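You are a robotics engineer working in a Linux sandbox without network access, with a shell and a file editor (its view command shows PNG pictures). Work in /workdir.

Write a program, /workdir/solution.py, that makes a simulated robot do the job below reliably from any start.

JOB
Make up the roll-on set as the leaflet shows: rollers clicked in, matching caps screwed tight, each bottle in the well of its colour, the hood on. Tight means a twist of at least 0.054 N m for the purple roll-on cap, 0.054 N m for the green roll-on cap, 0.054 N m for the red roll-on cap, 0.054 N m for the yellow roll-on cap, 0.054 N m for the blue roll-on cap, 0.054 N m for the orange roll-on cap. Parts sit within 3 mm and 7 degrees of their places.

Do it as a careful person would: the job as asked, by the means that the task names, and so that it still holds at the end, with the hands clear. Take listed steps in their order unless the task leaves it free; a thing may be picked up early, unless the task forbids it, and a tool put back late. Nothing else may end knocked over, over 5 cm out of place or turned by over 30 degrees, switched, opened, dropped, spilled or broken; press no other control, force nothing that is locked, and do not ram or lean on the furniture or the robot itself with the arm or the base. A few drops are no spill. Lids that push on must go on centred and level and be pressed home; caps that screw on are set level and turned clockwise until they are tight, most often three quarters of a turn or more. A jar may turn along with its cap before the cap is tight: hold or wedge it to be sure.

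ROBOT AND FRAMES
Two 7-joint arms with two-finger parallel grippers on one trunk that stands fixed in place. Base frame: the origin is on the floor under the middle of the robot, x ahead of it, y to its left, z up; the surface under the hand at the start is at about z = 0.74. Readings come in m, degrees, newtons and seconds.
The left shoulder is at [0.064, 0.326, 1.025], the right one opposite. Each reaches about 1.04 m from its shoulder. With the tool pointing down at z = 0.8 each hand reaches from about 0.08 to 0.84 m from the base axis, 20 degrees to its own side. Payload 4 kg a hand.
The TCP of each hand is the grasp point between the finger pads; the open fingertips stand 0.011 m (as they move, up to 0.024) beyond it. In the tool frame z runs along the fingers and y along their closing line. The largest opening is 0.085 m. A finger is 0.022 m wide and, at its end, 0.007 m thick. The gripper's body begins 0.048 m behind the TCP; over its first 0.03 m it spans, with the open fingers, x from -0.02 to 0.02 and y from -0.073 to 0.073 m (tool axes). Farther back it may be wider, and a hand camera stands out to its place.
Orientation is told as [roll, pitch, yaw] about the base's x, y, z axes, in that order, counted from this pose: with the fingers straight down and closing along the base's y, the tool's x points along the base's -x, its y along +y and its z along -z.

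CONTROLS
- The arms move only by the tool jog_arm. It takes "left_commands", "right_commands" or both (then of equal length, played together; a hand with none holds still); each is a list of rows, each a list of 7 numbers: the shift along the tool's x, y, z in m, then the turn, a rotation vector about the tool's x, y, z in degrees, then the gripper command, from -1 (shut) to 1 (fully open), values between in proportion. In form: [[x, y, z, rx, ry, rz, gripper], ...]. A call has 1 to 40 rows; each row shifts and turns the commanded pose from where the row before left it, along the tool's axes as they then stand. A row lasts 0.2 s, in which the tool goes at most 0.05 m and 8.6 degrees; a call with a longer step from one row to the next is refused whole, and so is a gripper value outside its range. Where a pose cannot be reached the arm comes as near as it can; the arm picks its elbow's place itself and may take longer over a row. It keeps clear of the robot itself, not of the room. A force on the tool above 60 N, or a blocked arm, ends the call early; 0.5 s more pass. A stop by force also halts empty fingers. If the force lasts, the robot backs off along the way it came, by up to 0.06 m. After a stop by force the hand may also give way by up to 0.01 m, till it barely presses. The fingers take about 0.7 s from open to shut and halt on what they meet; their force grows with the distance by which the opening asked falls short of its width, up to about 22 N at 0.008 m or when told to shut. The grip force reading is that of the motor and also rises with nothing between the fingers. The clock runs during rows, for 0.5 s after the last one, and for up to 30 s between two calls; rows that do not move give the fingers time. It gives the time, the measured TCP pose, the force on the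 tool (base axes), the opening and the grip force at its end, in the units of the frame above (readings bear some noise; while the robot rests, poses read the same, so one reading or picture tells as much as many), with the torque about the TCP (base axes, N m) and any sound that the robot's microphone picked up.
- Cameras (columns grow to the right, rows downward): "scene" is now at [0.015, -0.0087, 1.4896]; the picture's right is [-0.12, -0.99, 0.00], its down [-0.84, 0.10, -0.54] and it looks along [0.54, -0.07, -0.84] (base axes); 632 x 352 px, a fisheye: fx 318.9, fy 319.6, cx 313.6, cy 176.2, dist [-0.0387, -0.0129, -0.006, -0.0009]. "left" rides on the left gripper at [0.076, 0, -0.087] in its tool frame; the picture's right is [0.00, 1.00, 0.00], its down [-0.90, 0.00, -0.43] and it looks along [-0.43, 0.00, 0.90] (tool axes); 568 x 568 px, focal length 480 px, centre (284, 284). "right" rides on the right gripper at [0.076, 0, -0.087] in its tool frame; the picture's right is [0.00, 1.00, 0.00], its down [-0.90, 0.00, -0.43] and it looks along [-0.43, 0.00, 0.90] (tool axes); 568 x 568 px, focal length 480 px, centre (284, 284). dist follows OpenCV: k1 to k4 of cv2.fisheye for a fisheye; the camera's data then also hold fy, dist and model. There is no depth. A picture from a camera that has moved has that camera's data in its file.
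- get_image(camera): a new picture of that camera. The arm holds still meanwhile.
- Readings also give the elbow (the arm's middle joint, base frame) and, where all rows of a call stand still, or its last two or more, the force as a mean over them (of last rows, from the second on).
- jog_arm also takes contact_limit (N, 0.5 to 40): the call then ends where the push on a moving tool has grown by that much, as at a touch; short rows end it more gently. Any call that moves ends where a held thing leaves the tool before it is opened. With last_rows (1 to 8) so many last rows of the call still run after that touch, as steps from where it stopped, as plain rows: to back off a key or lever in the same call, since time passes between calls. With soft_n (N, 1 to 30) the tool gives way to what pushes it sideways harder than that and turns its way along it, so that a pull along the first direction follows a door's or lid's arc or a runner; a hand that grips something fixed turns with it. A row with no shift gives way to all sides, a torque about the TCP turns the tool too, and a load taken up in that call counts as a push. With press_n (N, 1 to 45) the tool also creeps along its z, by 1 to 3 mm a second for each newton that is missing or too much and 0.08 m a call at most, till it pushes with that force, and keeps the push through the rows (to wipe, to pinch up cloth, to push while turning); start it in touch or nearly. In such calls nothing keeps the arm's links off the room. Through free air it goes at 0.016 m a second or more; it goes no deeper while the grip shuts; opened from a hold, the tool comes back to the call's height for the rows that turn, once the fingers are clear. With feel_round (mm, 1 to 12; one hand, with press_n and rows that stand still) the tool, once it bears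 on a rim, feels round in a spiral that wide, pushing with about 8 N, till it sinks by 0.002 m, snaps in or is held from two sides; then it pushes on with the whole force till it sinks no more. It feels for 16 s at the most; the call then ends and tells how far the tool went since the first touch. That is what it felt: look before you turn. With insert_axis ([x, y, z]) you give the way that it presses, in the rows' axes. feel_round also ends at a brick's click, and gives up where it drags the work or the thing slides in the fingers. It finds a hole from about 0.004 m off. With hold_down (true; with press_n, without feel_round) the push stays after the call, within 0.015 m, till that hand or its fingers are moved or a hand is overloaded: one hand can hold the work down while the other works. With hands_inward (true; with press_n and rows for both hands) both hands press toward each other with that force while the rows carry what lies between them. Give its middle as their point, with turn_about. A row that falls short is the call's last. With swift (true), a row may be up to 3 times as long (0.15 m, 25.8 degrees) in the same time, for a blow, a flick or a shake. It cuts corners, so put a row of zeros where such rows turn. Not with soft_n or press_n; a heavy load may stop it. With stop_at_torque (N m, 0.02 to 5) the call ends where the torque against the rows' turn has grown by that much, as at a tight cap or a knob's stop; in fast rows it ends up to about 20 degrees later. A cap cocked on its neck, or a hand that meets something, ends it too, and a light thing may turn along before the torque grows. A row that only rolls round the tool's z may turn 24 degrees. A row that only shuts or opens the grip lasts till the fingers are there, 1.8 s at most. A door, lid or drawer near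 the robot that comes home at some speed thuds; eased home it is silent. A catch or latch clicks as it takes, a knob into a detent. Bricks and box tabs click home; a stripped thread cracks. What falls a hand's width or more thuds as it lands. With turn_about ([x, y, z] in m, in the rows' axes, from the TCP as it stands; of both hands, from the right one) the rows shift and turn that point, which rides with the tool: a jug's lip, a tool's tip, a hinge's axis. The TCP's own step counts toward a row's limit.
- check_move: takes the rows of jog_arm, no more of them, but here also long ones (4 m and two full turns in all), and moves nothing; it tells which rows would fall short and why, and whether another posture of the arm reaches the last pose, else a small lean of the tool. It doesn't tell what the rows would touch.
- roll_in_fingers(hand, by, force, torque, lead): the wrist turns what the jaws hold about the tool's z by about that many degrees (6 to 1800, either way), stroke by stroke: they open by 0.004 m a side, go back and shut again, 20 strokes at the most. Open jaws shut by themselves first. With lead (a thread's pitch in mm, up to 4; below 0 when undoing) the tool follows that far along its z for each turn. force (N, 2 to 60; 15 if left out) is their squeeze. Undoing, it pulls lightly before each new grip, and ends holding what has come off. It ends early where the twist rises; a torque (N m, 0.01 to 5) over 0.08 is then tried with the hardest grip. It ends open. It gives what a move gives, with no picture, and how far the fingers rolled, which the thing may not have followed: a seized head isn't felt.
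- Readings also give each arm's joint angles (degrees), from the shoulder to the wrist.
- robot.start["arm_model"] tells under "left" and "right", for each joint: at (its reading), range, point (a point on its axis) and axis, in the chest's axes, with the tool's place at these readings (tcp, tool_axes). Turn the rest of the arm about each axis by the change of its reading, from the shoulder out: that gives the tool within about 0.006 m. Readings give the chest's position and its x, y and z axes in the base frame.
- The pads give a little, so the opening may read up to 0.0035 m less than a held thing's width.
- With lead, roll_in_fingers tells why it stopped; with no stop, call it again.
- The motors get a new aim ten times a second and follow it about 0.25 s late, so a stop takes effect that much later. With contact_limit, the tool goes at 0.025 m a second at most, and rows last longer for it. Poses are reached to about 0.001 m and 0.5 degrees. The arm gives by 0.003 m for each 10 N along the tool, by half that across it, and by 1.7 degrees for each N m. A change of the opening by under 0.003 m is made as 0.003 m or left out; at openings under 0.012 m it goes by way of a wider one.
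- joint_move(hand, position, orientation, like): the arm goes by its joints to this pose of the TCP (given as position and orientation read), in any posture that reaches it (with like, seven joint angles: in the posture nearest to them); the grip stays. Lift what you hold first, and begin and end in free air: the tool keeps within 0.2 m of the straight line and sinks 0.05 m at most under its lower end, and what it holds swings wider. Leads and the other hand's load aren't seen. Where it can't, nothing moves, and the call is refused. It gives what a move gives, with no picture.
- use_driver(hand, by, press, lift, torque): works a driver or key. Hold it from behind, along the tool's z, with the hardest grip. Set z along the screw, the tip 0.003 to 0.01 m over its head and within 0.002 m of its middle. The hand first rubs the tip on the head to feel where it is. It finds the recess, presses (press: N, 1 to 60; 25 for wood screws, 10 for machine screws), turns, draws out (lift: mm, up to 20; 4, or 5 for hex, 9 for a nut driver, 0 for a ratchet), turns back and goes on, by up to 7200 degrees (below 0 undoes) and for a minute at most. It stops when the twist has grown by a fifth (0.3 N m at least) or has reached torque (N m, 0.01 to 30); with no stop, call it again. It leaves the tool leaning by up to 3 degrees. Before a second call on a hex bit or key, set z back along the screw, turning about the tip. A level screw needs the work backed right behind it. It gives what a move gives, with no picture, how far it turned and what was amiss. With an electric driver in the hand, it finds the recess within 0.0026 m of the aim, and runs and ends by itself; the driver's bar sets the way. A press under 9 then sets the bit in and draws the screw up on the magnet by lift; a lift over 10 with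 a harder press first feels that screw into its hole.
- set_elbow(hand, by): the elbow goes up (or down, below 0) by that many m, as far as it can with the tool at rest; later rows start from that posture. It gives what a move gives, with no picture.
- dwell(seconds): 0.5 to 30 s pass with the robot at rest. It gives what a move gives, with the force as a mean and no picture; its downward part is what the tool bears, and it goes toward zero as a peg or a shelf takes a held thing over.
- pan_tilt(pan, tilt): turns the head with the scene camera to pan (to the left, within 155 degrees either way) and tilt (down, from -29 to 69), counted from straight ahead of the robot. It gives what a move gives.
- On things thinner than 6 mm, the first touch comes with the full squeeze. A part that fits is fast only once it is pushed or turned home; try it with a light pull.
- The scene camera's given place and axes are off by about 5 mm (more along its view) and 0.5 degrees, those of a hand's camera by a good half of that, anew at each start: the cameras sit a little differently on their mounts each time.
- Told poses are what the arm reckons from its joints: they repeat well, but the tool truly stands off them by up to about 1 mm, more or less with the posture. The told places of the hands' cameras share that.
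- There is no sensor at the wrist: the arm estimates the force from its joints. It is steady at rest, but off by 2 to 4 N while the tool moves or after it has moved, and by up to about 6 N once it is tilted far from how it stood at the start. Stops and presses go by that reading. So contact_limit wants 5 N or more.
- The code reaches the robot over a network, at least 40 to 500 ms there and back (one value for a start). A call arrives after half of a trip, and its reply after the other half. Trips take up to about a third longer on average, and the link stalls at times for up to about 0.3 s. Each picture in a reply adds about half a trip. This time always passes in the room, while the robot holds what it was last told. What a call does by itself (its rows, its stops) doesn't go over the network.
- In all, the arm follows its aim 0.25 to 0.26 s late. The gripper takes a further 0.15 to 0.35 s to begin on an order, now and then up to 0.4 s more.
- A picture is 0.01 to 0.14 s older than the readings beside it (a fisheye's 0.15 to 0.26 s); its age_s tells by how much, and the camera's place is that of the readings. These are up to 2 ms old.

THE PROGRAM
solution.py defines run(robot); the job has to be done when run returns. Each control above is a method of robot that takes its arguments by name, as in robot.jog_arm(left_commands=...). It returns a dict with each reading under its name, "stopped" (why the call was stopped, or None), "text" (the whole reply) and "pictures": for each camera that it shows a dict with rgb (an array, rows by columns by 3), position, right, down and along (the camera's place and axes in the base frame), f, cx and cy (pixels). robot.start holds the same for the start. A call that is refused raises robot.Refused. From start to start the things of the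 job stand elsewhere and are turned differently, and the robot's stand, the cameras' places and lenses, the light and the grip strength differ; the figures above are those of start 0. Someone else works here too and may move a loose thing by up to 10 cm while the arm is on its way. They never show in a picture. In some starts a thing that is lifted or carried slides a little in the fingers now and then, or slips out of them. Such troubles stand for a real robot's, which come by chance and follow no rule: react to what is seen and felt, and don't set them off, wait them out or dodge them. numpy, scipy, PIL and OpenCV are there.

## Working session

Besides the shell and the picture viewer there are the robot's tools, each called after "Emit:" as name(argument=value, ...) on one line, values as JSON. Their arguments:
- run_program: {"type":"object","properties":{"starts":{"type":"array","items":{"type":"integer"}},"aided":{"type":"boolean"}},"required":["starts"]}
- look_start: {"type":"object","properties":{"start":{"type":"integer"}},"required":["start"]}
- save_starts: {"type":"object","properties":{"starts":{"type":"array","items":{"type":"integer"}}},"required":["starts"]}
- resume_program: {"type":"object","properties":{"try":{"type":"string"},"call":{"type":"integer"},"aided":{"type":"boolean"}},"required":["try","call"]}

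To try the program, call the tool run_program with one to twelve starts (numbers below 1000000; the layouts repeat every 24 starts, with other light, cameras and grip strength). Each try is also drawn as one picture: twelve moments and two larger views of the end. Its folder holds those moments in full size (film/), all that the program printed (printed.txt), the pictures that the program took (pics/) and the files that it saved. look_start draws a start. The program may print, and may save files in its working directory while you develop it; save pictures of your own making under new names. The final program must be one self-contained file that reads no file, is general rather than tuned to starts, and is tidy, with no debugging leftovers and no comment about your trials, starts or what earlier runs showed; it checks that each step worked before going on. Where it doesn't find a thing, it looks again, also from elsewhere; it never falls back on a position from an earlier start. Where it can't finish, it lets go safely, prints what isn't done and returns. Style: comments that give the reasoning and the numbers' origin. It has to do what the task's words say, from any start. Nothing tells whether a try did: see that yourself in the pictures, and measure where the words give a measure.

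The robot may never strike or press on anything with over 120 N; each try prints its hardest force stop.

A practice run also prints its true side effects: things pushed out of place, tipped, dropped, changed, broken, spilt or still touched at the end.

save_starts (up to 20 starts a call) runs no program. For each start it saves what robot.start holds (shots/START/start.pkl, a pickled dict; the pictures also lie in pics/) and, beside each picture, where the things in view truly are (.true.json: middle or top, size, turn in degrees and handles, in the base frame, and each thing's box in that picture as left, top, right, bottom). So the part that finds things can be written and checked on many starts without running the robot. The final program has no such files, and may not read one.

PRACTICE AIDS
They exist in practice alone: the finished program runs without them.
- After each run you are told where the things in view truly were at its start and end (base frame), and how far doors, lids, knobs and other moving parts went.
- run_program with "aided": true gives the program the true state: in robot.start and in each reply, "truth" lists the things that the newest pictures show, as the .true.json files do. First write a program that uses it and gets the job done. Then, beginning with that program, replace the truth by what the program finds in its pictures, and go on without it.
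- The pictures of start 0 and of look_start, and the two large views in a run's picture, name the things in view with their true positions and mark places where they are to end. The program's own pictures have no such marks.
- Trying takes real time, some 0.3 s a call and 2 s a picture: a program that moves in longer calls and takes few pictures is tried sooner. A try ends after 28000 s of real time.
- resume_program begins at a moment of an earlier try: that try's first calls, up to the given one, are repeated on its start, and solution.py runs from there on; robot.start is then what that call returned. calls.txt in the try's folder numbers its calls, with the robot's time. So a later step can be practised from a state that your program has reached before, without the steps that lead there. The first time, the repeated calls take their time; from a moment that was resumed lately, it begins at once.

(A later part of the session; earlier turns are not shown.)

```bash
cd /workdir; sed -n 1,330p src/30_vision.py
```

```text
# ---------------------------------------------------------------- pictures

# Log green/red and log blue/red of each colour, less those of the table's wood.
HUES = {"purple": (-0.3, 0.64), "green": (0.83, 0.4), "red": (-0.86, -0.72), "yellow": (-0.03, -1.06),
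        "blue": (0.58, 1.46), "orange": (-0.43, -1.06), "white": (0.14, 0.37)}


class Camera:
    """A hand camera: its lens, its place on the hand, and how it sees the table's wood."""

    def __init__(self, mount, picture):
        self.mount = mount
        self.focal = picture["f"]
        # The told centre counts from a pixel's corner, OpenCV from its middle.
        self.centre = np.array([picture["cx"], picture["cy"]]) - 0.5
        self.size = picture["rgb"].shape[:2]
        self.wood = None

    def project(self, tool, points):
        seen = (tool @ self.mount).inverse().apply(points)
        return seen[..., :2] / np.maximum(seen[..., 2:], 0.01) * self.focal + self.centre

    def covered(self, tool, solids, rim):
        """The pixels that convex solids cover, and a rim around them."""
        mask = np.zeros(self.size, np.uint8)
        for points in solids:
            pixels = np.clip(self.project(tool, points), -5000, 5000)
            cv2.fillConvexPoly(mask, cv2.convexHull(np.round(pixels).astype(np.int32)), 1)
        return cv2.dilate(mask, np.ones((2 * rim + 1, 2 * rim + 1), np.uint8)) > 0

    def blind(self, opening, load=None):
        """The pixels behind the fingers and what they hold. The rim of 10 allows for the links' rough shape."""
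        solids = [lattice(*box, 1.0) for box in finger_boxes(opening)]
        return self.covered(Pose([0, 0, 0]), solids + ([] if load is None else [load]), 10)


def sample(image, pixels):
    """The image's values at the pixels; NaN outside it."""
    flat = pixels.reshape(-1, 2).astype(np.float32)
    count = len(flat)
    flat = np.resize(flat, (count // 1000 + 1, 1000, 2)) if count else np.zeros((1, 1, 2), np.float32)
    values = cv2.remap(image, flat[..., 0], flat[..., 1], cv2.INTER_LINEAR,
                       borderMode=cv2.BORDER_CONSTANT, borderValue=(np.nan,) * 4)
    return values.reshape(-1, *image.shape[2:])[:count].reshape(pixels.shape[:-1] + image.shape[2:])


def ramp(values, zero, one):
    return np.clip((values - zero) / (one - zero), 0, 1)


def mean_of(values, axis=None, empty=np.nan):
    """The mean of the values that are not NaN."""
    count = np.isfinite(values).sum(axis)
    return np.where(count > 0, np.nansum(values, axis) / np.maximum(count, 1), empty)


def likeness(tone, colour):
    """How much a tone, counted from the wood's, is like a colour: 1 for the colour itself, 0 for wood and other colours."""
    bright, green, blue = np.moveaxis(tone, -1, 0)
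    hue = np.array(HUES[colour])
    along = (green * hue[0] + blue * hue[1]) / (hue @ hue)
    aside = (green * hue[1] - blue * hue[0]) / np.linalg.norm(hue)
    # Warm light from the table moves purple and green across their hue, and the others only along it.
    spread = 0.33 if colour in ("purple", "green") else 0.17
    like = np.clip(along, 0, 1) * np.exp(-(aside / (0.06 + spread * np.hypot(green, blue))) ** 2)
    # White lies on the way from wood to blue, and differs from the black holders by brightness.
    return like * ramp(along, 2.2, 1.6) * ramp(bright, -0.5, -0.2) if colour == "white" else like


class View:
    """A picture as logarithms of brightness, green/red and blue/red, each less that of the table's wood.
    That takes out the light's strength and colour, and a shadow changes the first of them alone."""

    def __init__(self, rgb, camera, tool, blind=False):
        self.camera, self.tool = camera, tool
        smooth = cv2.GaussianBlur(rgb.astype(np.float32), (0, 0), 0.8) + 6
        log = np.log(smooth)
        self.tone = np.dstack([np.log(smooth.mean(2)), log[..., 1] - log[..., 0], log[..., 2] - log[..., 0]])
        self.tone[blind] = np.nan
        self.cues = {}

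    @property
    def eye(self):
        return (self.tool @ self.camera.mount).p

    def project(self, points):
        return self.camera.project(self.tool, points)

    def cue(self, name):
        """The last three are kept, which bounds the memory that a survey takes."""
        image = self.cues.pop(name) if name in self.cues else self.work_out(name).astype(np.float32)
        self.cues = dict([*self.cues.items(), (name, image)][-3:])
        return image

    def at(self, name, points):
        if name in HUES:
            return likeness(sample(self.tone, self.project(points)) - self.camera.wood, name)
        return sample(self.cue(name), self.project(points))

    def work_out(self, name):
        """An image that is about 1 on things of one kind, 0 on wood and NaN where nothing can be told."""
        if name in HUES:
            return likeness(self.tone - self.camera.wood, name)
        bright, green, blue = np.moveaxis(self.tone - self.camera.wood, 2, 0)
        if name == "shade":
            return 1 - np.exp(bright)
        if name == "bare":
            return ramp(np.hypot(green * 2, blue), 0.24, 0.2) * ramp(bright, -1.3, -1.2)
        if name == "black":
            return ramp(np.hypot(green - HUES["white"][0], blue - HUES["white"][1]), 0.2, 0.15) * ramp(bright, -0.15, -0.2)
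        if name == "tint":
            # The hood's top greys the wood by 0.25 to 0.5, and its walls by 0.15 less.
            return np.clip(cv2.GaussianBlur(blue + green, (0, 0), 1.0) / 0.3, -0.2, 1.7)
        # Brightness is counted from the lighter wood nearby, since the arms cast wide, soft shadows.
        small = cv2.resize(np.nan_to_num(np.minimum(bright, 0.3)), None, fx=0.125, fy=0.125)
        around = cv2.GaussianBlur(ndimage.percentile_filter(small, 65, 21), (0, 0), 4)
        dark = cv2.resize(around, bright.shape[::-1]) - bright
        if name == "dark":
            return dark
        if name == "solid":
            return np.maximum(ramp(np.hypot(green * 2, blue), 0.12, 0.42), ramp(dark, 0.2, 0.7))
        if name == "walnut":
            # The plinth is 0.5 darker and 0.1 redder than the table; its recess's walls are to count no more.
            return (ramp(dark, 0.0, 0.6) + ramp(cv2.GaussianBlur(green, (0, 0), 0.8), 0.0, -0.12)) / 2
        if name == "dark wood":
            return ramp(dark, 0.0, 0.6) * ramp(np.hypot(green * 2, blue), 0.48, 0.36)
        raise KeyError(name)


# ---------------------------------------------------------------- outlines

# Each shape is a list of convex solids in the thing's own axes.
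SHAPES = {
    "bottle": [lathe((0, 9.3), (1, 10), (48.5, 10), (51, 8.6), (52.5, 6.7)), lathe((52, 6.5), (62, 6.5))],
    "roller": [lathe((0, 6.65), (8, 6.65), (9.5, 5.2)), lathe((-7, 3.6), (-6, 4.4), (0, 4.4))],
    "cap": [lathe((0, 9.8), (24.3, 9.8), (25, 9.1))],
    "block": [ring(WELL_RADIUS, BLOCK[2]) + [x, 0, 0] for x in WELL_STEPS],
    "plinth": [box_points((PLINTH[0] - 0.001, PLINTH[1] - 0.0007, PLINTH[2] - 0.0005))],
    "hood": [box_points((HOOD[0], HOOD[1], 0.0)) + UP * HOOD[2]],
}
WELL = [ring(WELL_RADIUS, WELL_DEPTH)]
# An upright roller's side is mostly too shaded to look white: its top rim alone is sought.
UPRIGHT_SHAPES = {"roller": [lathe((7.5, 6.65), (8, 6.65))]}
NECK = [lathe((47.5, 10), (48.5, 10), (51, 8.6), (52.5, 6.7)), SHAPES["bottle"][1]]
# The rubber pads of the open fingers, in tool axes: 22 x 37 mm, 1.6 mm thick, the tips' corners rounded by 5 mm.
PAD_EDGE = np.r_[ring(0.0049, 0, 24)[:7, :2] + [0.006, 0.0061], [[0.0109, -0.0263]]]
PADS = [np.array([[0.0004 + x * flip, y * side, z] for x, z in PAD_EDGE for flip in (1, -1) for y in (0.0425, 0.0441)])
        for side in (1, -1)]
CUES = {"bottle": "solid", "roller": "white", "block": "dark", "plinth": "walnut", "hood": "tint"}


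def outline(view, shape, pose):
    """Points on the shape's outline (own axes), every 3 pixels, and the outward normals in the picture."""
    hulls = []
    for solid in shape:
        pixels = view.project(pose.apply(solid)).astype(np.float32)
        order = cv2.convexHull(pixels, returnPoints=False, clockwise=False)[:, 0]
        hulls.append((pixels[order], solid[order]))
    points, normals = [], []
    for pixels, corners in hulls:
        sides = np.roll(pixels, -1, 0) - pixels
        lengths = np.linalg.norm(sides, axis=1) + 1e-9
        starts = np.r_[0, np.cumsum(lengths)]
        ticks = np.arange(0, starts[-1], max(3, starts[-1] / 400))
        side = np.searchsorted(starts, ticks, "right") - 1
        share = ((ticks - starts[side]) / lengths[side])[:, None]
        normal = np.c_[sides[side, 1], -sides[side, 0]] / lengths[side, None]
        outside = pixels[side] + share * sides[side] + normal
        keep = np.ones(len(ticks), bool)
        for other, _ in hulls:
            if other is not pixels:
                edge = np.roll(other, -1, 0) - other
                facing = np.c_[edge[:, 1], -edge[:, 0]] / (np.linalg.norm(edge, axis=1)[:, None] + 1e-9)
                keep &= (outside @ facing.T - (other * facing).sum(1)).max(1) > 1
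        points.append((corners[side] + share * (np.roll(corners, -1, 0) - corners)[side])[keep])
        normals.append(normal[keep])
    return np.vstack(points), np.vstack(normals)


def uncovered(view, cue, things):
    """The cue, less what the things cover. The hood covers nothing."""
    solids = [thing.pose.apply(thing.points()) for thing in things if thing.kind != "hood"]
    return np.where(view.camera.covered(view.tool, solids, 3), np.float32(np.nan), view.cue(cue))


class Sighting:
    """One shape, sought by one cue in several views. What other things cover is left out."""

    def __init__(self, views, shape, cue, others=(), upright=None):
        self.shape, self.upright = shape, upright or shape
        corners = np.vstack(shape)
        self.middle = (corners.min(0) + corners.max(0)) / 2
        self.long_axis = np.ptp(corners, axis=0).argmax()
        self.layers = [(view, uncovered(view, cue, others)) for view in views]

    def profiles(self, pose, offsets):
        """The cue across the outline, at these offsets (pixels, outward)."""
        shape = self.upright if pose.R[2, 2] > 0.5 else self.shape
        for view, image in self.layers:
            points, normals = outline(view, shape, pose)
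            pixels = view.project(pose.apply(points))
            yield view, points, normals, pixels, sample(image, pixels[:, None] + normals[:, None] * offsets[:, None])

    def contrast(self, pose):
        """How much stronger the cue is just inside the outline than just outside.
        It counts for less where few points are seen, or where only a part of the shape's length fits."""
        found = np.vstack([np.zeros((0, 2))] + [
            np.c_[points[:, self.long_axis], values[:, 0] - values[:, 1]]
            for _, points, _, _, values in self.profiles(pose, np.array([-2.5, 2.5]))])
        along, steps = found[np.isfinite(found[:, 1])].T
        if not len(steps):
            return 0.0
        sixth = np.digitize(along, np.linspace(along.min(), along.max(), 7)[1:-1])
        means = ndimage.mean(steps, sixth, np.unique(sixth))
        return float((means.mean() - means.std() / 2) * len(steps) / (len(steps) + 10))

    def moved(self, pose, shift, spin):
        pivot, R = pose.apply(self.middle), turn("z", spin)
        return Pose(pivot + shift + R @ (pose.p - pivot), R @ pose.R)

    def settle(self, pose, shift, spin):
        """The best of all poses within a level shift and a spin. The root keeps a few strong edges from winning."""
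        spans = np.diag([shift, shift, spin])
        trials = lattice((-1, 1), (-1, 1), (-1, 1), 0.17)
        offsets = np.arange(-40, 40.1, 0.5)
        votes = -1e-6 * abs(trials).sum(1)
        for view, points, normals, pixels, values in self.profiles(pose, offsets):
            fall = np.sqrt(np.fmax(0, -ndimage.gaussian_filter1d(values, 2.4, axis=1, order=1, truncate=2)))
            motion = [((view.project(self.moved(pose, [x, y, 0], a).apply(points)) - pixels) * normals).sum(1)
                      for x, y, a in spans]
            index = np.clip(np.rint((trials @ motion - offsets[0]) * 2), 0, len(offsets) - 1).astype(int)
            votes += fall[np.arange(len(points)), index].sum(1)
        x, y, a = trials[votes.argmax()] @ spans
        return self.moved(pose, [x, y, 0], a)

    def edges(self, pose, reach):
        """For each outline point, the steepest fall of the cue within reach (pixels)."""
        offsets = np.arange(-reach - 1.5, reach + 1.51, 0.25)
        found = []
        for view, points, normals, pixels, values in self.profiles(pose, offsets):
            seen = np.isfinite(values).all(1)
            if seen.sum() >= 8:
                fall = -ndimage.gaussian_filter1d(values[seen], 3, axis=1, order=1, mode="nearest")[:, 6:-6]
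                # A view's points share their errors, so together they count as 50 at the most.
                weight = ramp(fall.max(1), 0, max(np.percentile(fall.max(1), 70), 1e-6)) * min(1, 50 / seen.sum())
                targets = pixels[seen] + normals[seen] * offsets[6:-6][fall.argmax(1)][:, None]
                found.append((view, points[seen], normals[seen], targets, weight))
        return found

    def solve(self, place, spread, reaches):
        """The parameters, all zero at first, for which place() puts the outline on the edges.
        Spread is how far each may be off. One more parameter takes up the edge's shift by blur."""
        spread = np.r_[spread, 0.5]
        x = np.zeros(len(spread))
        for reach in reaches:
            edges = self.edges(place((x * spread)[:-1]), reach)
            if not edges:
                break

            def misfit(trial):
                pose = place((trial * spread)[:-1])
                return trial[-1] * spread[-1] + np.concatenate([
                    ((view.project(pose.apply(points)) - targets) * normals).sum(1)
                    for view, points, normals, targets, _ in edges])

            errors = misfit(x)
            slopes = np.array([misfit(x + 0.01 * way) - errors for way in np.eye(len(x))]) / 0.01
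            step = np.zeros(len(x))
            for _ in range(6):
                weights = np.concatenate([edge[4] for edge in edges]) / (1 + ((errors + step @ slopes) * 3 / reach) ** 2)
                step = -np.linalg.solve(slopes * weights @ slopes.T + np.eye(len(x)), slopes * weights @ errors + x)
            x += step
        return (x * spread)[:-1]

    def refine(self, pose, shift=0.006, spin=3.0, rise=0.0):
        """The pose, shifted and turned on the table to fit; its height may change by about rise."""
        pose = self.settle(pose, shift, spin)
        x = self.solve(lambda x: self.moved(pose, x[:3], x[3]), [0.003, 0.003, rise, spin], (4, 3, 2, 2))
        return self.moved(pose, x[:3], x[3])


def calibrate(camera, shots):
    """Takes pictures of the table, each with the pose of the open hand. The table's middle is mostly bare wood.
    The camera's place on the hand is told about 3 mm and 0.3 degrees wrong; the pads show it ten times better,
    and in the mean of the pictures they stand before an even ground."""
    patch = lattice((0.36, 0.72), (-0.45, 0.3), (TABLE, TABLE), 0.006)
    tones = [sample(View(rgb, camera, tool, camera.blind(FULL_OPENING)).tone, camera.project(tool, patch)) for rgb, tool in shots]
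    camera.wood = np.nanmedian(np.vstack(tones), 0)
    hand, told = Pose([0, 0, 0]), camera.mount
    sighting = Sighting([View(np.mean([rgb for rgb, _ in shots], 0), camera, hand)], PADS, "shade")
    for spin, reaches in ((0.0, (40, 30, 20, 12, 8)), (1.0, (6, 4, 2, 2, 2))):
        def place(x, first=camera.mount):
            camera.mount = Pose([0, 0, 0], Rotation.from_rotvec(x[3:], degrees=True).as_matrix()) @ (first + x[:3])
            return hand

        place(sighting.solve(place, [0.005] * 3 + [spin] * 3, reaches))
    if np.linalg.norm(camera.mount.p - told.p) > 0.015:
        print("a camera does not make out its fingers; its told place is used")
        camera.mount = told


# ---------------------------------------------------------------- finding things

class Map:
    """A grid over a part of the table, on which the views are laid together."""

    def __init__(self, area, cell):
        self.cell = cell
        self.xs, self.ys = (np.arange(low, high, cell) for low, high in area)
        self.points = np.stack(np.meshgrid(self.xs, self.ys, [0.0], indexing="ij"), -1)[:, :, 0]

    def lay(self, view, image, height):
        """The view's image as it falls on a level plane at this height."""
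        seen, camera = (view.tool @ view.camera.mount).inverse(), view.camera
        lens = np.array([[camera.focal, 0, camera.centre[0]], [0, camera.focal, camera.centre[1]], UP])
        plane = np.c_[seen.R[:, 1] * self.cell, seen.R[:, 0] * self.cell, seen.apply(self.points[0, 0] + UP * height)]
        return cv2.warpPerspective(image, lens @ plane, (len(self.ys), len(self.xs)),
                                   flags=cv2.INTER_LINEAR | cv2.WARP_INVERSE_MAP, borderValue=np.nan)

    def layers(self, views, cue, height, others=()):
        return np.array([self.lay(view, uncovered(view, cue, others), height) for view in views])

    def offsets(self, radius):
        ticks = np.arange(-round(radius / self.cell), round(radius / self.cell) + 1) * self.cell
        return np.meshgrid(ticks, ticks, indexing="ij")

    @staticmethod
    def stand_out(image, inner, outer):
        """The mean under one template less that under another, where enough of both is seen."""
        means = []
```

```bash
cd /workdir; sed -n 331,600p src/30_vision.py
```

```text
        for template in (inner, outer):
            kernel = template.astype(np.float32) / template.sum()
            seen = cv2.filter2D(np.isfinite(image).astype(np.float32), -1, kernel, borderType=cv2.BORDER_CONSTANT)
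            total = cv2.filter2D(np.nan_to_num(image).astype(np.float32), -1, kernel, borderType=cv2.BORDER_CONSTANT)
            means.append(np.where(seen > (0.6 if template is inner else 0.25), total / np.maximum(seen, 0.1), np.nan))
        return means[0] - means[1]

    def peaks(self, score, apart, least, count):
        score = np.nan_to_num(score)
        tops = np.argwhere((score == ndimage.maximum_filter(score, round(2 * apart / self.cell))) & (score > least))
        return sorted(map(tuple, tops), key=lambda cell: -score[cell])[:count]

    def spots(self, views, cue, height, radius, gap, others):
        """Places where the cue fills a disc but not the ring at the gap's distance around it."""
        away = np.hypot(*self.offsets(gap + 0.004))
        disc, rim = away <= radius, (away >= gap) & (away <= gap + 0.004)
        score = self.stand_out(mean_of(self.layers(views, cue, height, others), 0), disc, rim)
        return [self.points[cell] for cell in self.peaks(score, 0.012, 0.15, 30)]


def facing(views, point, count=3):
    """The views that show a point, the nearest first."""
    seen = [view for view in views if np.isfinite(sample(view.tone, view.project(point + ring(0.012, 0, 6)))).all()]
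    return sorted(seen, key=lambda view: np.linalg.norm(view.eye - point))[:count]


def fit_box(sighting, pose, rise=0.0):
    """A box's pose, from one that is up to 25 mm off, and by about rise in height. The edge of a thing
    beside it is easily taken for one of its own, so the fit starts from all around."""
    starts = [sighting.settle(pose + pose.R @ shift, 0.008, 4.0) for shift in (0 * UP, *ring(0.014, 0, 4))]
    return max((sighting.refine(start, 0.004, 1.5, rise) for start in starts), key=sighting.contrast)


def find_box(views, kind, others, rise=0.0):
    """Matches for the plinth, the block or the hood, each with its score. It stands about rise above the table."""
    length, width, height = BOXES[kind] + UP * rise
    grid = Map(AREA, VOXEL)
    cue = "dark wood" if kind == "plinth" else CUES[kind]
    image = mean_of(grid.layers(views, cue, TABLE + height, others), 0)
    table = table_cells(views)
    image[~table] = np.nan
    if kind == "hood":
        # The wood under it shows through just one pane, and so is less grey than paper or the black holder.
        opaque = ramp(mean_of(grid.layers(views, cue, TABLE, others), 0, 0.0), 1.2, 1.4).astype(np.float32)
    dx, dy = grid.offsets(length / 2 + 0.02)
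    yaws, scores = np.arange(-180, 0, 3.0), []
    for yaw in yaws:
        c, s, _ = level_way(yaw)
        along, across = dx * c + dy * s, dy * c - dx * s
        u, v = abs(along) - length / 2, abs(across) - width / 2
        inner = (u < 0) & (v < 0)
        rim = (u < 0.012) & (v < 0.012) & ~inner
        if kind == "block":
            to_well = np.hypot(abs(u[..., None] + length / 2 - WELL_STEPS[3:]).min(-1), v + width / 2)
            score = grid.stand_out(image, to_well < WELL_RADIUS - 0.002, inner & (to_well > WELL_RADIUS + 0.001))
        elif kind == "plinth":
            # Its edge alone is still seen when the block is in it.
            inner &= (u > -0.01) | (v > -0.01)
            score = grid.stand_out(image, inner, rim) + grid.stand_out(image, inner & (u > -0.02), rim & (v < 0))
        else:
            # Its far side may be seen against a leaflet, which is as grey; both ends and the other side must show.
            ends = [(along * way > length / 2 - 0.02) & (v < 0) for way in (1, -1)]
            sides = [(across * way > 0) & (u < 0) for way in (1, -1)]
            steps = [np.nan_to_num(grid.stand_out(image, inner & part, rim & part)) for part in ends + sides]
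            score = 2 * np.minimum.reduce([*steps[:2], np.maximum(*steps[2:])])
            score *= ramp(cv2.filter2D(opaque, -1, inner / inner.sum()), 0.5, 0.15)
        scores.append(np.nan_to_num(score) * table)
    scores = np.array(scores)
    found = []
    for cell in grid.peaks(scores.max(0), 0.02, 0.3, 4):
        sighting = Sighting(facing(views, grid.points[cell] + UP * (TABLE + height), 4), SHAPES[kind], CUES[kind], others)
        pose = standing(*grid.points[cell][:2], TABLE + rise, yaws[scores[(slice(None),) + cell].argmax()])
        pose = fit_box(sighting, pose, rise)
        found.append((Thing(kind, pose), (sighting.contrast(pose) + scores.max(0)[cell]) / 2))
    return found


def resting_poses(kind, point):
    """The ways in which a round part can rest with its middle over a point: on its side, and upright."""
    radius, low, high = ROUND[kind]
    middle = (low + high) / 2
    poses = [lying(*(point - level_way(h) * middle)[:2], TABLE + radius, h) for h in range(0, 360, 20)]
    return poses, standing(*point[:2], TABLE - low)


def label_colour(views, bottle):
    """The colour of a bottle's two coloured bands, and how fully the views show it there."""
    votes, total = np.zeros(len(COLOURS)), 1.0
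    normals = ring(1.0, 0, 24) @ bottle.pose.R.T
    for view, height in itertools.product(views, (0.008, 0.011, 0.014, 0.038, 0.041, 0.044)):
        points = bottle.pose.apply(ring(ROUND["bottle"][0], height, 24))
        sight = view.eye - points
        frontal = np.maximum(0, (sight * normals).sum(1) / np.linalg.norm(sight, axis=1) - 0.2)
        shown = np.array([view.at(colour, points) for colour in COLOURS])
        votes += np.nansum(shown * frontal, 1)
        total += frontal[np.isfinite(shown[0])].sum()
    return COLOURS[votes.argmax()], votes.max() / total


def read_block(views, block):
    """Turns the block's pose so that its labels are on its -y side, and gives each colour's well along its x."""
    poses = [block.pose, block.pose @ Pose([0, 0, 0], turn("z", 180))]
    votes = np.zeros((2, len(COLOURS), len(WELL_STEPS)))
    label = lattice((-0.007, 0.007), (-BLOCK[1] / 2, -BLOCK[1] / 2), (0.017, 0.023), 0.003)
    for (side, pose), view in itertools.product(enumerate(poses), views):
        sight = view.eye - pose.apply(label[0])
        frontal = max(0, -sight @ pose.R[:, 1] / np.linalg.norm(sight) - 0.15)
        points = pose.apply(label + np.outer(WELL_STEPS, [1, 0, 0])[:, None])
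        votes[side] += [mean_of(view.at(colour, points), 1, 0.0) * frontal for colour in COLOURS]
    side = votes.max(2).min(1).argmax()
    wells = votes[side].argmax(1)
    if len(set(wells)) < len(COLOURS) or votes[side].max(1).min() < 0.03:
        raise Trouble("the block's labels cannot be read")
    block.pose = poses[side]
    return dict(zip(COLOURS, WELL_STEPS[wells]))


def open_end_lead(views, cap):
    """Above zero if the cap's pose has its ends right; a close, slanting view adds up to about 0.5.
    An open end is darker in its middle than on its rim, and far darker than the cap's side."""
    lead, radius = 0.0, ROUND["cap"][0]
    for view, (height, outward) in itertools.product(views, ((0.0, -1), (ROUND["cap"][2], 1))):
        sight = cap.pose.inverse().apply(view.eye) - UP * height
        frontal = outward * sight[2] / np.linalg.norm(sight) - 0.25
        side = [level_way(heading_of(sight) + a) * radius + UP * (height - outward * 0.006) for a in range(-50, 51, 10)]
        middle, rim, side = (np.percentile(view.at("dark", cap.pose.apply(np.array(points))), share) for points, share
                             in ((ring(0.0035, height), 75), (ring(0.0082, height), 40), (side, 50)))
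        # This sum is 0.6 at the most for a closed end, and 1 at the least for an open one.
        hollow = middle - rim + (middle - side) / 2
        if frontal > 0 and np.isfinite(hollow):
            lead -= outward * frontal * np.clip(hollow - 0.8, -0.3, 0.3) / np.linalg.norm(sight)
    return lead


def hue_match(view, things):
    """How fully the differences between the things' hues show at their places; the hood's veil leaves a third."""
    seen = sample(view.tone, view.project(np.array([thing.middle for thing in things])))[:, 1:]
    hues = np.where(np.isfinite(seen), [HUES[thing.colour] for thing in things], np.nan)
    hues -= mean_of(hues, 0)
    return np.nansum(seen * hues) / (np.nansum(hues ** 2) + 0.01)


def turned_over(thing):
    """The thing's pose with its two ends exchanged."""
    return thing.pose @ Pose(UP * sum(ROUND[thing.kind][1:]), turn("x", 180))


def sight_of(views, thing, others):
    cue = thing.colour if thing.kind == "cap" else CUES[thing.kind]
    others = [other for other in others if other is not thing and not thing.raised]
    return Sighting(views, SHAPES[thing.kind], cue, others, UPRIGHT_SHAPES.get(thing.kind))


def presence(views, thing):
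    """The score of a round part at its place in the set. A bottle's outline is weak there, so its label counts."""
    near = facing(views, thing.middle, 6)
    if thing.kind == "bottle":
        colour, shown = label_colour(near, thing)
        return min(0.6, 3 * shown) * (colour == thing.colour)
    sighting = sight_of(near[:4], thing, [])
    return sighting.contrast(sighting.refine(thing.pose, 0.003, 0.0))


def rest_on_table(views, thing, others):
    """Tries every way in which a round part can rest about where it is; gives the best one's score."""
    sighting = sight_of(views, thing, others)

    def score(pose):
        # From above, a short part on its end looks much like one on its side, which is far more likely.
        return sighting.contrast(pose) * (0.8 if thing.kind != "bottle" and abs(pose.R[2, 2]) > 0.5 else 1)

    for _ in range(2):
        sides, upright = resting_poses(thing.kind, thing.middle)
        poses = sorted(sides, key=sighting.contrast)[-3:] + [upright]
        thing.pose = max((sighting.settle(pose, 0.005, 12.0) for pose in poses), key=score)
        if score(thing.pose) < 0.12:
            return 0.0
    thing.pose = sighting.refine(thing.pose, 0.002, 12.0)
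    if thing.kind == "cap" and open_end_lead(views, thing) < 0:
        thing.pose = turned_over(thing)
    return score(thing.pose)


def find_round(views, kind, colour, others, count):
    """Matches for a bottle, a roller or one colour's cap, each with its score."""
    grid = Map(AREA, 0.002)
    radius, low, high = ROUND[kind]
    small = [other for other in others if other.kind in ROUND]
    searches = [(radius, radius * 0.75, (high - low) * 0.6, count + 4)]
    if kind == "bottle":
        searches.append((0.05, 0.007, 0.018, count + 8))
    found = []
    for height, disc, gap, most in searches:
        spots = grid.spots(views, colour if kind == "cap" else CUES[kind], TABLE + height, disc, gap, small)
        spots = [spot + UP * (TABLE + radius) for spot in spots]
        for spot in [spot for spot in spots if all(other.distance(spot[None])[0] > 0.002 for other in others)][:most]:
            thing = Thing(kind, Pose(spot), colour)
            near = facing(views, spot, 4)
            score = rest_on_table(near, thing, others)
            if score > 0:
                # Parts of the set lie free, unlike glints on the other kits and drawings on the leaflets.
                around = ring(0.022, TABLE) + [*thing.middle[:2], 0]
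                bare = [sample(uncovered(view, "bare", others + [thing]), view.project(around)) for view in near]
                score *= 0.4 + 0.6 * mean_of(np.array(bare), empty=0.0)
                if kind == "bottle":
                    thing.colour, shown = label_colour(facing(views, thing.middle, 9), thing)
                    score *= ramp(shown, 0.03, 0.15)
                found.append((thing, score))
    return found


def table_cells(views):
    """Which cells of the room's map lie on the table: its bare wood, and all that is behind that."""
    grid = Map(AREA, VOXEL)
    bare = ndimage.binary_opening(mean_of(grid.layers(views, "bare", TABLE), 0, 0.0) > 0.6, iterations=2)
    labels, _ = ndimage.label(bare)
    cells = np.argwhere(labels == np.bincount(labels[bare]).argmax())[:, ::-1]
    table = np.zeros(bare.shape, np.uint8)
    cv2.fillConvexPoly(table, cv2.convexHull(np.r_[cells, cells + [0, len(grid.xs)]].astype(np.int32)), 1)
    return table > 0


def carved(views, things):
    """Level by level from the table up, the cells that may be filled: a ray that ends on bare wood,
    or on one of the things, met nothing else."""
    grid = Map(AREA, VOXEL)
    parts = [thing.pose.apply(thing.points()) for thing in things]
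    free = [np.where(view.camera.covered(view.tool, parts, 6), np.float32(1), view.cue("bare")) for view in views]
    free = [cv2.erode(np.nan_to_num(image), np.ones((5, 5), np.uint8)) for image in free]
    filled = ndimage.binary_erosion(table_cells(views), iterations=2, border_value=1)
    for height in np.arange(0.5, 30) * VOXEL:
        for view, image in zip(views, free):
            filled = filled & ~(grid.lay(view, image, TABLE + height) > 0.5)
        yield filled


def foreign_heights(views, things):
    """How high anything but the set's parts may stand on each cell."""
    grid = Map(AREA, VOXEL)
    levels = list(carved(views, things))
    seen = ndimage.binary_erosion(np.isfinite(grid.layers(views, "bare", TABLE)).any(0), iterations=2)
    heights = np.sum(levels, 0) * VOXEL * seen
    # Rays pass a wide, flat thing too steeply to show that it is flat. The black roller holder is one.
    black = ndimage.binary_opening(mean_of(grid.layers(views, "black", TABLE + 0.014), 0, 0.0) > 0.6, iterations=2)
    holder = ndimage.binary_dilation(ndimage.binary_fill_holes(black), iterations=3)
    heights[holder] = np.minimum(heights[holder], 0.015)
    # What reaches the map's far edge is a leaflet: 0.27 m high, leaning back from its foot by 20 degrees.
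    # Gaps are closed where it shows drawings of wood, and where the hood hides its foot.
    paper = ndimage.grey_opening(levels[0] & ~holder, (3, 15), mode="nearest")
    labels, _ = ndimage.label(ndimage.grey_closing(paper, (11, 1), mode="nearest"))
    leaflets = np.isin(labels, labels[-1]) & (labels > 0)
    hidden = next(carved(views, [thing for thing in things if thing.kind != "hood"]))
    leaflets |= ndimage.grey_closing(leaflets, (1, round(0.3 / VOXEL)), mode="nearest") & hidden
    # The opening has also shaved the corners of one that stands askew.
    leaflets = ndimage.binary_dilation(leaflets, np.ones((3, 1)), 2, levels[0])
    depth = np.cumsum(np.maximum.accumulate(leaflets, 0), 0) * VOXEL
    # Its first cell is the blur of its foot. Reckoning with 18 degrees leaves a margin that grows with the height.
    return np.where(depth > 0, np.clip((depth - 1.5 * VOXEL) / math.tan(math.radians(18)), 0, 0.27), heights)
```

```bash
cd /workdir; cat src/40_arm.py src/50_plan.py
```

```text
# ---------------------------------------------------------------- the arms

# Room that a travelling hand leaves around itself: the arm's simple model is off by up to 16 mm.
TRAVEL_ROOM = 0.025
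# It also stays above the height of a bottle, since someone may have moved one.
TRAVEL_FLOOR = TABLE + BOTTLE_HEIGHT + 0.012


class Refusal(Trouble):
    """The robot would not do a call."""


class Link:
    """The robot, its latest readings and how many snaps it has heard."""

    def __init__(self, robot):
        self.robot = robot
        self.readings = robot.start
        self.snaps = 0

    def call(self, control, **arguments):
        try:
            reply = getattr(self.robot, control)(**arguments)
        except self.robot.Refused as refusal:
            raise Refusal(f"{control} was refused: {refusal}")
        if "left_position" in reply:
            self.readings = reply
        self.snaps += any("heard" in line and ("snap" in line or "click" in line) for line in reply["text"].split("\n"))
        return reply


class Arm:
    def __init__(self, link, room, name):
        self.link, self.room, self.name = link, room, name
        self.side = 1 if name == "left" else -1
        self.chain = Chain(link.robot.start, name)
        self.other = None
        self.order = self.width
        # The thing in the fingers, its pose in the tool's frame, and the tool's pose and opening when it was taken.
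        self.load = None
        self.grasp = None
        self.taken_at = None
        self.held_width = 0.0
        picture = link.robot.start["pictures"][name]
        told = Pose(picture["position"], np.array([picture["right"], picture["down"], picture["along"]]).T)
        mount = self.pose.inverse() @ told
        self.camera = Camera(Pose(mount.p, Rotation.from_matrix(mount.R).as_matrix()), picture)

    def reading(self, name):
        return np.array(self.link.readings[f"{self.name}_{name}"], float)

    @property
    def pose(self):
        return Pose(self.reading("position"), axes_from_angles(self.reading("orientation")))

    @property
    def joints(self):
        return self.reading("joint angles")

    @property
    def width(self):
        return float(self.reading("width"))

    def load_points(self):
        """What the load hides from the camera, in the tool's frame. The hood is clear."""
        return self.grasp.apply(self.load.points()) if self.load and self.load.kind != "hood" else None

    def picture(self):
        return self.link.call("get_image", camera=self.name)["pictures"][self.name]["rgb"]

    def look(self, at_load=False):
        """A view of the room, without what the load hides; or one of the load, in the frame SLIDING."""
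        if at_load:
            return View(self.picture(), self.camera, SLIDING, self.camera.blind(self.width))
        return View(self.picture(), self.camera, self.pose, self.camera.blind(self.width, self.load_points()))

    def run_rows(self, rows, **options):
        grip = min(1.0, 2 * self.order / FULL_OPENING - 1)
        rows = [[float(v) for v in row] + [grip] for row in rows]
        for first in range(0, len(rows), 40):
            reply = self.link.call("jog_arm", **{self.name + "_commands": rows[first:first + 40]}, **options)
            self.check_load(reply)
            if reply["stopped"]:
                break
        return reply

    def check_load(self, reply):
        if self.load and (self.width < self.held_width - 0.004 or "left the tool" in (reply["stopped"] or "")):
            thing, self.load = self.load, None
            self.room.dropped.add(thing.kind)
            raise Trouble(f"the {thing} slipped out of the fingers")

    def open(self, width):
        if self.load:
            self.load.pose, self.load = self.pose @ self.grasp, None
        if width != self.order:
            self.order = width
            self.run_rows([[0] * 6])

    def shut(self):
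        self.order = 0.0
        self.run_rows([[0] * 6])

    def jog(self, goal, step=0.03, **options):
        """A straight move. It is counted from the measured pose, so each one takes out the last one's error.
        The row at rest on its end makes the readings fit a picture taken after it."""
        here = self.pose
        shift = here.R.T @ (goal.p - here.p)
        spin = Rotation.from_matrix(here.R.T @ goal.R).as_rotvec(degrees=True)
        count = max(1, math.ceil(max(np.linalg.norm(shift) / step, np.linalg.norm(spin) / 6)))
        rows = [[*Rotation.from_rotvec(-spin * i / count, degrees=True).apply(shift / count), *spin / count]
                for i in range(count)]
        return self.run_rows(rows + [[0] * 6], **options)

    def shift(self, by, **options):
        return self.jog(self.pose + by, **options)

    def creep(self, goal, way=-UP):
        """Arrives within 0.7 mm across the way: the joints stick by 1 mm, but alike in short steps along one way.
        False if a step ends over 2 mm short: something is in the way, and further steps would lean on it."""
        for short in (0.004, 0.002, 0.0):
            self.jog(goal + -short * way)
            if (goal.p - self.pose.p) @ way > short + 0.0022:
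                return False
        # The ends of the block show an error in the hand's heading too.
        points = self.grasp.apply(self.load.points()) if self.load else np.zeros((1, 3))
        for _ in range(4):
            if np.linalg.norm(np.cross(self.pose.apply(points) - goal.apply(points), way), axis=1).max() > 0.0007:
                self.jog(goal + way * ((self.pose.p - goal.p) @ way))
        return True

    def feel_along(self, goal, way, distance):
        """Comes to the goal along a way, ready to stop at a touch, and creeps the last millimetres."""
        self.jog(goal + -distance * way)
        for _ in range(2):
            if not self.jog(goal + -0.006 * way, step=0.005, contact_limit=8)["stopped"]:
                break
        if np.linalg.norm(self.pose.p - goal.p) > 0.009 or not self.creep(goal, way):
            self.jog(goal + -distance * way)
            raise Trouble(f"the {self.name} hand met something")

    def feel_table(self):
        """Touches the table with the fingertips and gives its height as the arm reckons it.
        The force reading is rough, so the touch is made twice."""
        goal = self.pose + -0.008 * UP
        for _ in range(2):
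            self.jog(goal, step=0.001, contact_limit=5)
        height = self.pose.apply(hand_points(self.width))[:, 2].min()
        if abs(height - TABLE) > 0.004:
            raise Trouble(f"the {self.name} hand does not feel the table")
        return height

    def skin(self):
        points = hand_points(self.width)
        return np.vstack([points, self.grasp.apply(self.load.points())]) if self.load else points

    def clearance(self, points):
        """The least distance from points of this hand to the things in the room and to the other hand."""
        other = self.other.pose.apply(self.other.skin())
        near = points[((points > other.min(0) - 0.05) & (points < other.max(0) + 0.05)).all(1)]
        return cKDTree(other).query(near)[0].min(initial=self.room.clearance(points, [self.load]))

    def room_at(self, pose):
        points = pose.apply(self.skin())
        return min(points[:, 2].min() - TABLE, self.clearance(points))

    def can_hover(self, pose, room=0.012):
        return self.chain.posture(pose) is not None and self.room_at(pose) > room

    def travel_margin(self, points):
        """By how much the points of a travelling hand have more room than it needs."""
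        return min(points[:, 2].min() - TRAVEL_FLOOR, self.clearance(points) - TRAVEL_ROOM)

    def clear_above(self, pose):
        """The lowest pose straight above from which the hand can travel, so that a part which slips has not far to fall."""
        best, most, skin = pose, -math.inf, self.skin()
        for rise in np.arange(0, 0.25, 0.015):
            raised = self.chain.within_reach(pose + UP * rise) if rise else pose
            margin = self.travel_margin(raised.apply(skin))
            if margin > most + 0.002 and (not rise or self.chain.posture(raised) is not None):
                best, most = raised, margin
            if most > 0.012:
                break
        return best

    def margins_along(self, postures):
        """By how much the worst of these postures keeps each rule of travel: it has room, is off the trunk,
        stays over the table and not far above it, and holds an open bottle or a box about upright."""
        elbow, wrist, tcp, axes = self.chain.forward(postures)
        upright = self.load and self.load.kind in ("bottle", "block", "hood") and not self.load.lies
        yield self.chain.off_trunk(elbow, wrist, tcp).min()
        yield min(tcp[:, 0].min() - 0.25, 0.55 - abs(tcp[:, 1] - self.side * 0.05).max())
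        yield TABLE + (0.4 if self.load else 0.6) - tcp[:, 2].max()
        yield (axes @ self.grasp.R[:, 2])[:, 2].min() - 0.8 if upright else 0.0
        yield self.travel_margin((self.skin() @ axes.transpose(0, 2, 1) + tcp[:, None]).reshape(-1, 3))

    def routes(self, last, chance):
        """Clear paths from the present posture to another, as rows of joint angles: the direct one, ones on which
        the shoulder lifts the arm more and more, and ones that go round by chance."""
        first = self.joints
        share = np.linspace(0, 1, int(abs(last - first).max() / 3) + 12)[:, None]
        direct = first + share * (last - first)
        lifting = -np.sign(direct[:, 1:2]) * np.eye(7)[1] * np.minimum(1, abs(direct[:, 1:2]) / 25)
        bulge = np.minimum(1, 5 * np.minimum(share, 1 - share))
        least = [min(0.0, margin - 0.004) for margin in self.margins_along([first, last])]
        detours = [lifting * angle for angle in (0, 4, 8, 13, 19, 25)]
        detours += [lifting * chance.uniform(0, 25) + chance.normal(0, spread, 7) for spread in np.linspace(5, 40, 300)]
        for detour in detours:
            path = direct + bulge * detour
            in_range = (abs(path[1:-1]) < self.chain.limit - 1).all() and path[:, 3].min() > 3
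            if in_range and all(margin >= bound for margin, bound in zip(self.margins_along(path), least)):
                yield path

    def legs(self, path):
        """Cuts a path where turning the joints evenly would leave it, or would take the tool further
        from a straight line than joint_move allows."""
        start, ends, tcp = 0, [], self.chain.forward(path)[2]
        while start < len(path) - 1:
            for end in range(len(path) - 1, start, -1):
                share, part = np.linspace(0, 1, end - start + 1)[:, None], slice(start, end + 1)
                strays = abs(path[start] + share * (path[end] - path[start]) - path[part]).max()
                off_line = np.linalg.norm(tcp[start] + share * (tcp[end] - tcp[start]) - tcp[part], axis=1).max()
                if strays < 1.5 and off_line < 0.06 and tcp[part, 2].min() > min(tcp[start, 2], tcp[end, 2]) - 0.025:
                    break
            ends.append(path[end])
            start = end
        return ends

    def follow(self, path, end):
        """Goes along a path by the joints; false if the robot refuses a leg, which then has moved nothing."""
        for joints in self.legs(path):
            _, _, tcp, axes = self.chain.forward(joints)
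            pose = end if np.array_equal(joints, path[-1]) else Pose(tcp[0], axes[0])
            try:
                reply = self.link.call("joint_move", hand=self.name, position=[float(v) for v in pose.p],
                                       orientation=angles_from_axes(pose.R), like=[float(v) for v in joints])
            except Refusal:
                return False
            self.check_load(reply)
        return True

    def travel(self, goal):
        """Up, across and down."""
        start, end = self.clear_above(self.pose), self.clear_above(goal)
        if np.linalg.norm(start.p - self.pose.p) > 0.002:
            self.jog(start)
        last = self.chain.posture(end, self.chain.posture(goal))
        if last is None:
            raise Trouble(f"the {self.name} hand does not reach")
        for refused in range(8):
            paths = self.routes(last, np.random.default_rng(refused))
            path = next(itertools.islice(paths, refused * 2, None), None)
            if path is not None and self.follow(path, end):
                break
        else:
            raise Trouble(f"no clear way for the {self.name} hand")
        self.jog(goal)
        if np.linalg.norm(self.pose.p - goal.p) > 0.008:
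            raise Trouble(f"the {self.name} hand did not arrive")

    def step_over(self, goal):
        """A short move that keeps the posture: straight if that is clear, else as little higher as it takes."""
        start = self.pose
        least = min(0.008, self.room_at(start), self.room_at(goal)) - 0.001
        for height in min(start.p[2], goal.p[2]) + np.arange(0, 0.15, 0.015):
            first, last = (pose + UP * max(0, height - pose.p[2]) for pose in (start, goal))
            if all(self.room_at(Pose(p, goal.R)) > least for p in np.linspace(first.p, last.p, 12)):
                break
        else:
            raise Trouble(f"no clear way for the {self.name} hand")
        for pose in (first, last):
            if min(np.linalg.norm(pose.p - end.p) for end in (start, goal)) > 0.001:
                self.jog(self.chain.within_reach(pose))
        self.jog(goal)

    def viewpoint(self, target, heading, tilt, distance):
        """The pose that has the target in the middle of the picture. At a tilt of 25 the camera looks straight down."""
        axes = tool_axes(heading, tilt)
        return Pose(target - axes @ self.camera.mount.apply(UP * distance), axes)

    def view_of(self, target, choices):
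        """A view of the target from the first (heading, tilt, distance) that is free and within reach, or None."""
        for choice in choices:
            pose = self.viewpoint(target, *choice)
            if self.can_hover(pose, 0.02):
                self.travel(pose)
                return self.look()
        return None

    def view_pair(self, goal, target, across, apart=0.07):
        """Two views of the target's points, from a hand's width before the goal pose and from either side.
        They give depth too, and they share the arm's small errors with the move that follows."""
        clear = (~self.camera.blind(self.width, self.load_points())).astype(np.float32)
        best, most = None, 0.0
        stands = ((0.075, 0.01), (0.075, -0.02), (0.11, -0.02), (0.075, 0.03), (0.11, 0.03), (0.075, 0.08), (0.075, 0.13))
        for swing, (back, lift), middle in itertools.product((0, 15, -15), stands, (0.0, -0.5, 0.5)):
            hover = Pose(goal.p + UP * lift - goal.R[:, 2] * back, turn("z", swing) @ goal.R)
            poses = [self.chain.within_reach(hover + across * apart * (middle + share)) for share in (-0.5, 0.5)]
            shown = min(np.nan_to_num(sample(clear, self.camera.project(pose, target))).mean() for pose in poses)
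            # A swing of the wrist is only for an arm that cannot fold any further.
            worth = shown * (0.5 if swing else 1)
            if worth > most + 0.1 and all(self.can_hover(pose) for pose in poses):
                best, most = poses, worth
        if best is None:
            raise Trouble(f"the {self.name} hand has no room to look")
        self.travel(best[0])
        views = [self.look()]
        self.step_over(best[1])
        return views + [self.look()]

    def park(self):
        """High up on its own side, out of the other arm's way and out of its pictures."""
        rest = Pose([0.33, self.side * 0.47, TABLE + 0.3], tool_axes(self.side * 20, 15))
        if np.linalg.norm(self.pose.p - rest.p) > 0.02:
            self.travel(rest)


# ---------------------------------------------------------------- grips

# For each kind: its width between the pads, the opening that goes round it, and two heights along its
# own z: the fingertips stay above the first, so that the part can go in, and the pads hold the second.
GRIPS = {"block": (BLOCK[1], 0.054, 0.014, 0.022), "bottle": (0.020, 0.032, 0.028, 0.038),
         "roller": (0.0133, 0.025, 0.0005, 0.004), "cap": (0.0196, 0.031, 0.003, 0.0125),
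         "hood": (2 * KNOB_RADIUS, 0.032, HOOD[2] + 0.003, HOOD[2] + 0.013)}
# For each kind: how far it goes into its place, how much too high it ends at the most when it is in,
# and the same for a part that has slid down in the fingers.
FITS = {"block": (RECESS_DEPTH, 0.0027, 0.0055), "bottle": (WELL_DEPTH, 0.012, 0.012), "roller": (0.007, 0.0037, 0.0057),
        "cap": (0.0165, 0.003, 0.008), "hood": (0.081, 0.01, 0.01)}
# Where a part is tried, in steps of 1.2 mm (about its play): ahead, and along the closing line. The pads
# centre it on that line, so it is more likely to be off ahead.
SEARCH = ((0, 0), (1, 0), (-1, 0), (0, 1), (0, -1), (-2, 0), (2, 0), (1, 1), (-1, -1), (1, -1), (-1, 1), (-3, 0), (3, 0))
# The arm comes to a height within 1 mm.
TABLE_GAP = 0.001
# The fingers let go by this much: there are only 15 mm between two bottles of the set.
RELEASE = 0.007


class Grip:
    """A way to take a thing. Turned is counted from the axis of a lying part and from the length of a box.
    A grip that only fetches a thing need not leave it free to go into the set."""

    def __init__(self, thing, fetch, turned, tilt, roll=0):
        self.thing, self.fetch, self.turned, self.tilt, self.roll = thing, fetch, turned, tilt, roll
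        self.width, self.opening, self.lowest, self.held = GRIPS[thing.kind]
        if thing.lies and turned % 180:
            radius, low, high = ROUND[thing.kind]
            self.width = float(abs(level_way(turned)) @ [2 * radius, high - low, 0])
            self.opening, self.held = min(self.width + 0.01, FULL_OPENING), (low + high) / 2

    def pose(self):
        """The tool's pose for the thing as it is now, or None if the pads would hold too little of it."""
        thing = self.thing
        heading = self.turned + (heading_of(thing.pose.R[:, 2]) if thing.lies else thing.pose.yaw * (thing.kind in BOXES))
        axes, way, tip = tool_axes(heading, self.tilt, self.roll), level_way(heading), tip_length(self.width)
        centre = thing.pose.apply(UP * self.held)
        if thing.pose.R[2, 2] > 0.5:
            floor = thing.pose.p[2] + self.lowest
        else:
            floor = thing.pose.apply(thing.points())[:, 2].min() + TABLE_GAP
        side = self.opening / 2 + 0.007
        corner = (lattice((-0.011, 0.011), (-side, side), (tip, tip), 1.0) @ axes[2]).min()
        tcp = centre - axes[:, 2] * (centre[2] + corner - floor) / axes[2, 2]
        # The stretch of a level line through the held place that the pads cover.
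        along = np.arange(-0.04, 0.04, 0.0005)
        line = (centre + np.outer(along, way) - tcp) @ axes
        covered = along[(abs(line[:, 0]) <= 0.011) & (line[:, 2] < tip - 0.001)]
        if len(covered) < 12:
            return None
        if thing.lies and not self.fetch:
            tcp = tcp + thing.pose.R[:, 2] * (self.lowest - self.held + 0.011 / abs(axes[:, 0] @ way))
        else:
            tcp = tcp - way * covered.mean()
        return Pose(tcp, axes) if (centre - tcp) @ axes[:, 2] < tip - 0.002 else None


def grip_choices(thing, fetch):
    """Grips, and how little each is liked. A lying part is best taken leaning toward its top: when it is set
    upright, the hand then points a little down and clears the table. The pads reach less far round it
    for that, which the thin roller can spare least. A part that is hemmed in can be fetched by its ends or askew."""
    if thing.lies:
        best = -3 if fetch or thing.kind == "roller" else -12
        for turned, lean, roll in itertools.product((0, 180), (-40, -30, -20, -12, -7, -3, 0, 10, 20, 30, 40), (0, 5, -5, 9, -9)):
            yield Grip(thing, fetch, turned, lean if turned == 0 else -lean, roll), ((lean - best) / 12) ** 2 + (roll / 3) ** 2
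        for turned, tilt in itertools.product(range(0, 360, 18), range(-40, 61, 10)):
            if fetch and turned % 180:
                yield Grip(thing, fetch, turned, tilt), 4 + (tilt / 20) ** 2 + 20 * math.sin(math.radians(2 * turned)) ** 4
    elif thing.kind == "block":
        for turned, tilt in itertools.product((0, 180), range(-40, 41, 10)):
            yield Grip(thing, fetch, turned, tilt), (tilt / 15) ** 2
    else:
        for turned, tilt in itertools.product(range(0, 360, 15), range(0, 61, 10)):
            yield Grip(thing, fetch, turned, tilt), (tilt / 15) ** 2


def as_held(thing, tool):
    """The thing's pose in the tool's frame. A round part is spun so that its y is the closing line,
    or the tool's x if it is held by its ends."""
    grasp = tool.inverse() @ thing.pose
    line = grasp.R[0 if abs(grasp.R[1, 2]) > 0.7 else 1]
    return grasp @ Pose([0, 0, 0], turn("z", heading_of(line) - 90)) if thing.kind in ROUND else grasp


def pose_cost(arm, pose, opening, skip, backs):
    """How awkward and how tight a pose is, also when drawn back along the fingers; infinite if it cannot be."""
    joints = arm.chain.posture(pose)
    if joints is None or (pose.R @ arm.camera.mount.R)[2, 2] > -0.3:
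        return math.inf
    hand = hand_points(opening)
    heights = pose.apply(hand)[:, 2] - TABLE
    if heights.min() < 0 or heights[hand[:, 2] < -0.045].min() < 0.012:
        return math.inf
    points = np.vstack([pose.apply(hand - UP * back) for back in backs])
    room = arm.room.clearance(points, skip)
    if room < 0.0005:
        return math.inf
    # The arm is to keep some stretch in hand, and some fold for drawing back.
    stretch = arm.chain.stretch(pose)
    cost = (arm.chain.strain(joints) / 2 + (max(0, stretch - arm.chain.reach + 0.02) / 0.007) ** 2
            + (max(0, 0.35 - stretch) / 0.025) ** 2)
    if room < 0.008:
        # The set's bottles are known better than the rest, and they give way in their wells.
        rest = arm.room.clearance(points, [*skip, *(t for t in arm.room.things if t.fitted and t.kind in ROUND)])
        cost += (max(0, 0.003 - room) / 0.001) ** 2 + (max(0, 0.008 - rest) / 0.002) ** 2
    return cost


def ending_cost(arm, pose, opening, skip):
    """At the set the closing line is to be level, and the hand is not to lie along the row of bottles."""
    along_row = pose.R[:, 2] @ arm.room.one("plinth").pose.R[:, 0]
    return pose_cost(arm, pose, opening, skip, (0.0, 0.06)) + (pose.R[2, 1] / 0.15) ** 2 + (along_row / 0.35) ** 2


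class Plan:
    """Which arm takes a thing with which grip, and the pose in which it is to end. The cheaper plan is the lesser."""

    def __init__(self, cost=math.inf, arm=None, grip=None, goal=None):
        self.cost, self.arm, self.grip, self.goal = cost, arm, grip, goal
        self.thing = grip and grip.thing
        self.aside = grip and grip.fetch

    def __lt__(self, other):
        return self.cost < other.cost


def plan_move(arms, thing, goals, skip, shake, fetch=False):
    """The best way to take a thing and bring it to one of the goals; its cost is infinite if there is none.
    Shake adds chance to the costs, so that a step which has failed is not done in the same way again."""
    chance = np.random.default_rng(round(shake * 100))
    picks = []
    for (grip, dislike), arm in itertools.product(grip_choices(thing, fetch), arms):
        tool = grip.pose()
        if tool is not None:
            cost = dislike + pose_cost(arm, tool, grip.opening, [thing], (0.0, 0.025, 0.06)) + shake * chance.random()
            picks.append((cost, arm, grip, as_held(thing, tool)))
    spins = [Pose([0, 0, 0], turn("z", a)) for a in (range(0, 360, 10) if thing.kind in ROUND else [0])]
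    goals = [goal @ spin for goal in goals for spin in spins]
    best, endings, above = Plan(), {}, UP * (0 if fetch else FITS[thing.kind][0] + 0.012)
    for cost, arm, grip, grasp in sorted(picks, key=lambda pick: pick[0]):
        if cost >= best.cost:
            break
        key = (arm, *np.round(grasp.R, 3).ravel())
        if key not in endings:
            tools = [goal @ grasp.inverse() for goal in goals]
            endings[key] = [ending_cost(arm, tool, grip.width + RELEASE, [thing, *skip]) + shake * chance.random()
                            if abs(tool.R[2, 1]) < 0.25 and arm.chain.stretch(tool + above) < arm.chain.reach - 0.01
                            else math.inf for tool in tools]
        if cost + min(endings[key], default=math.inf) < best.cost:
            best = Plan(cost + min(endings[key]), arm, grip, goals[np.argmin(endings[key])])
    return best
```

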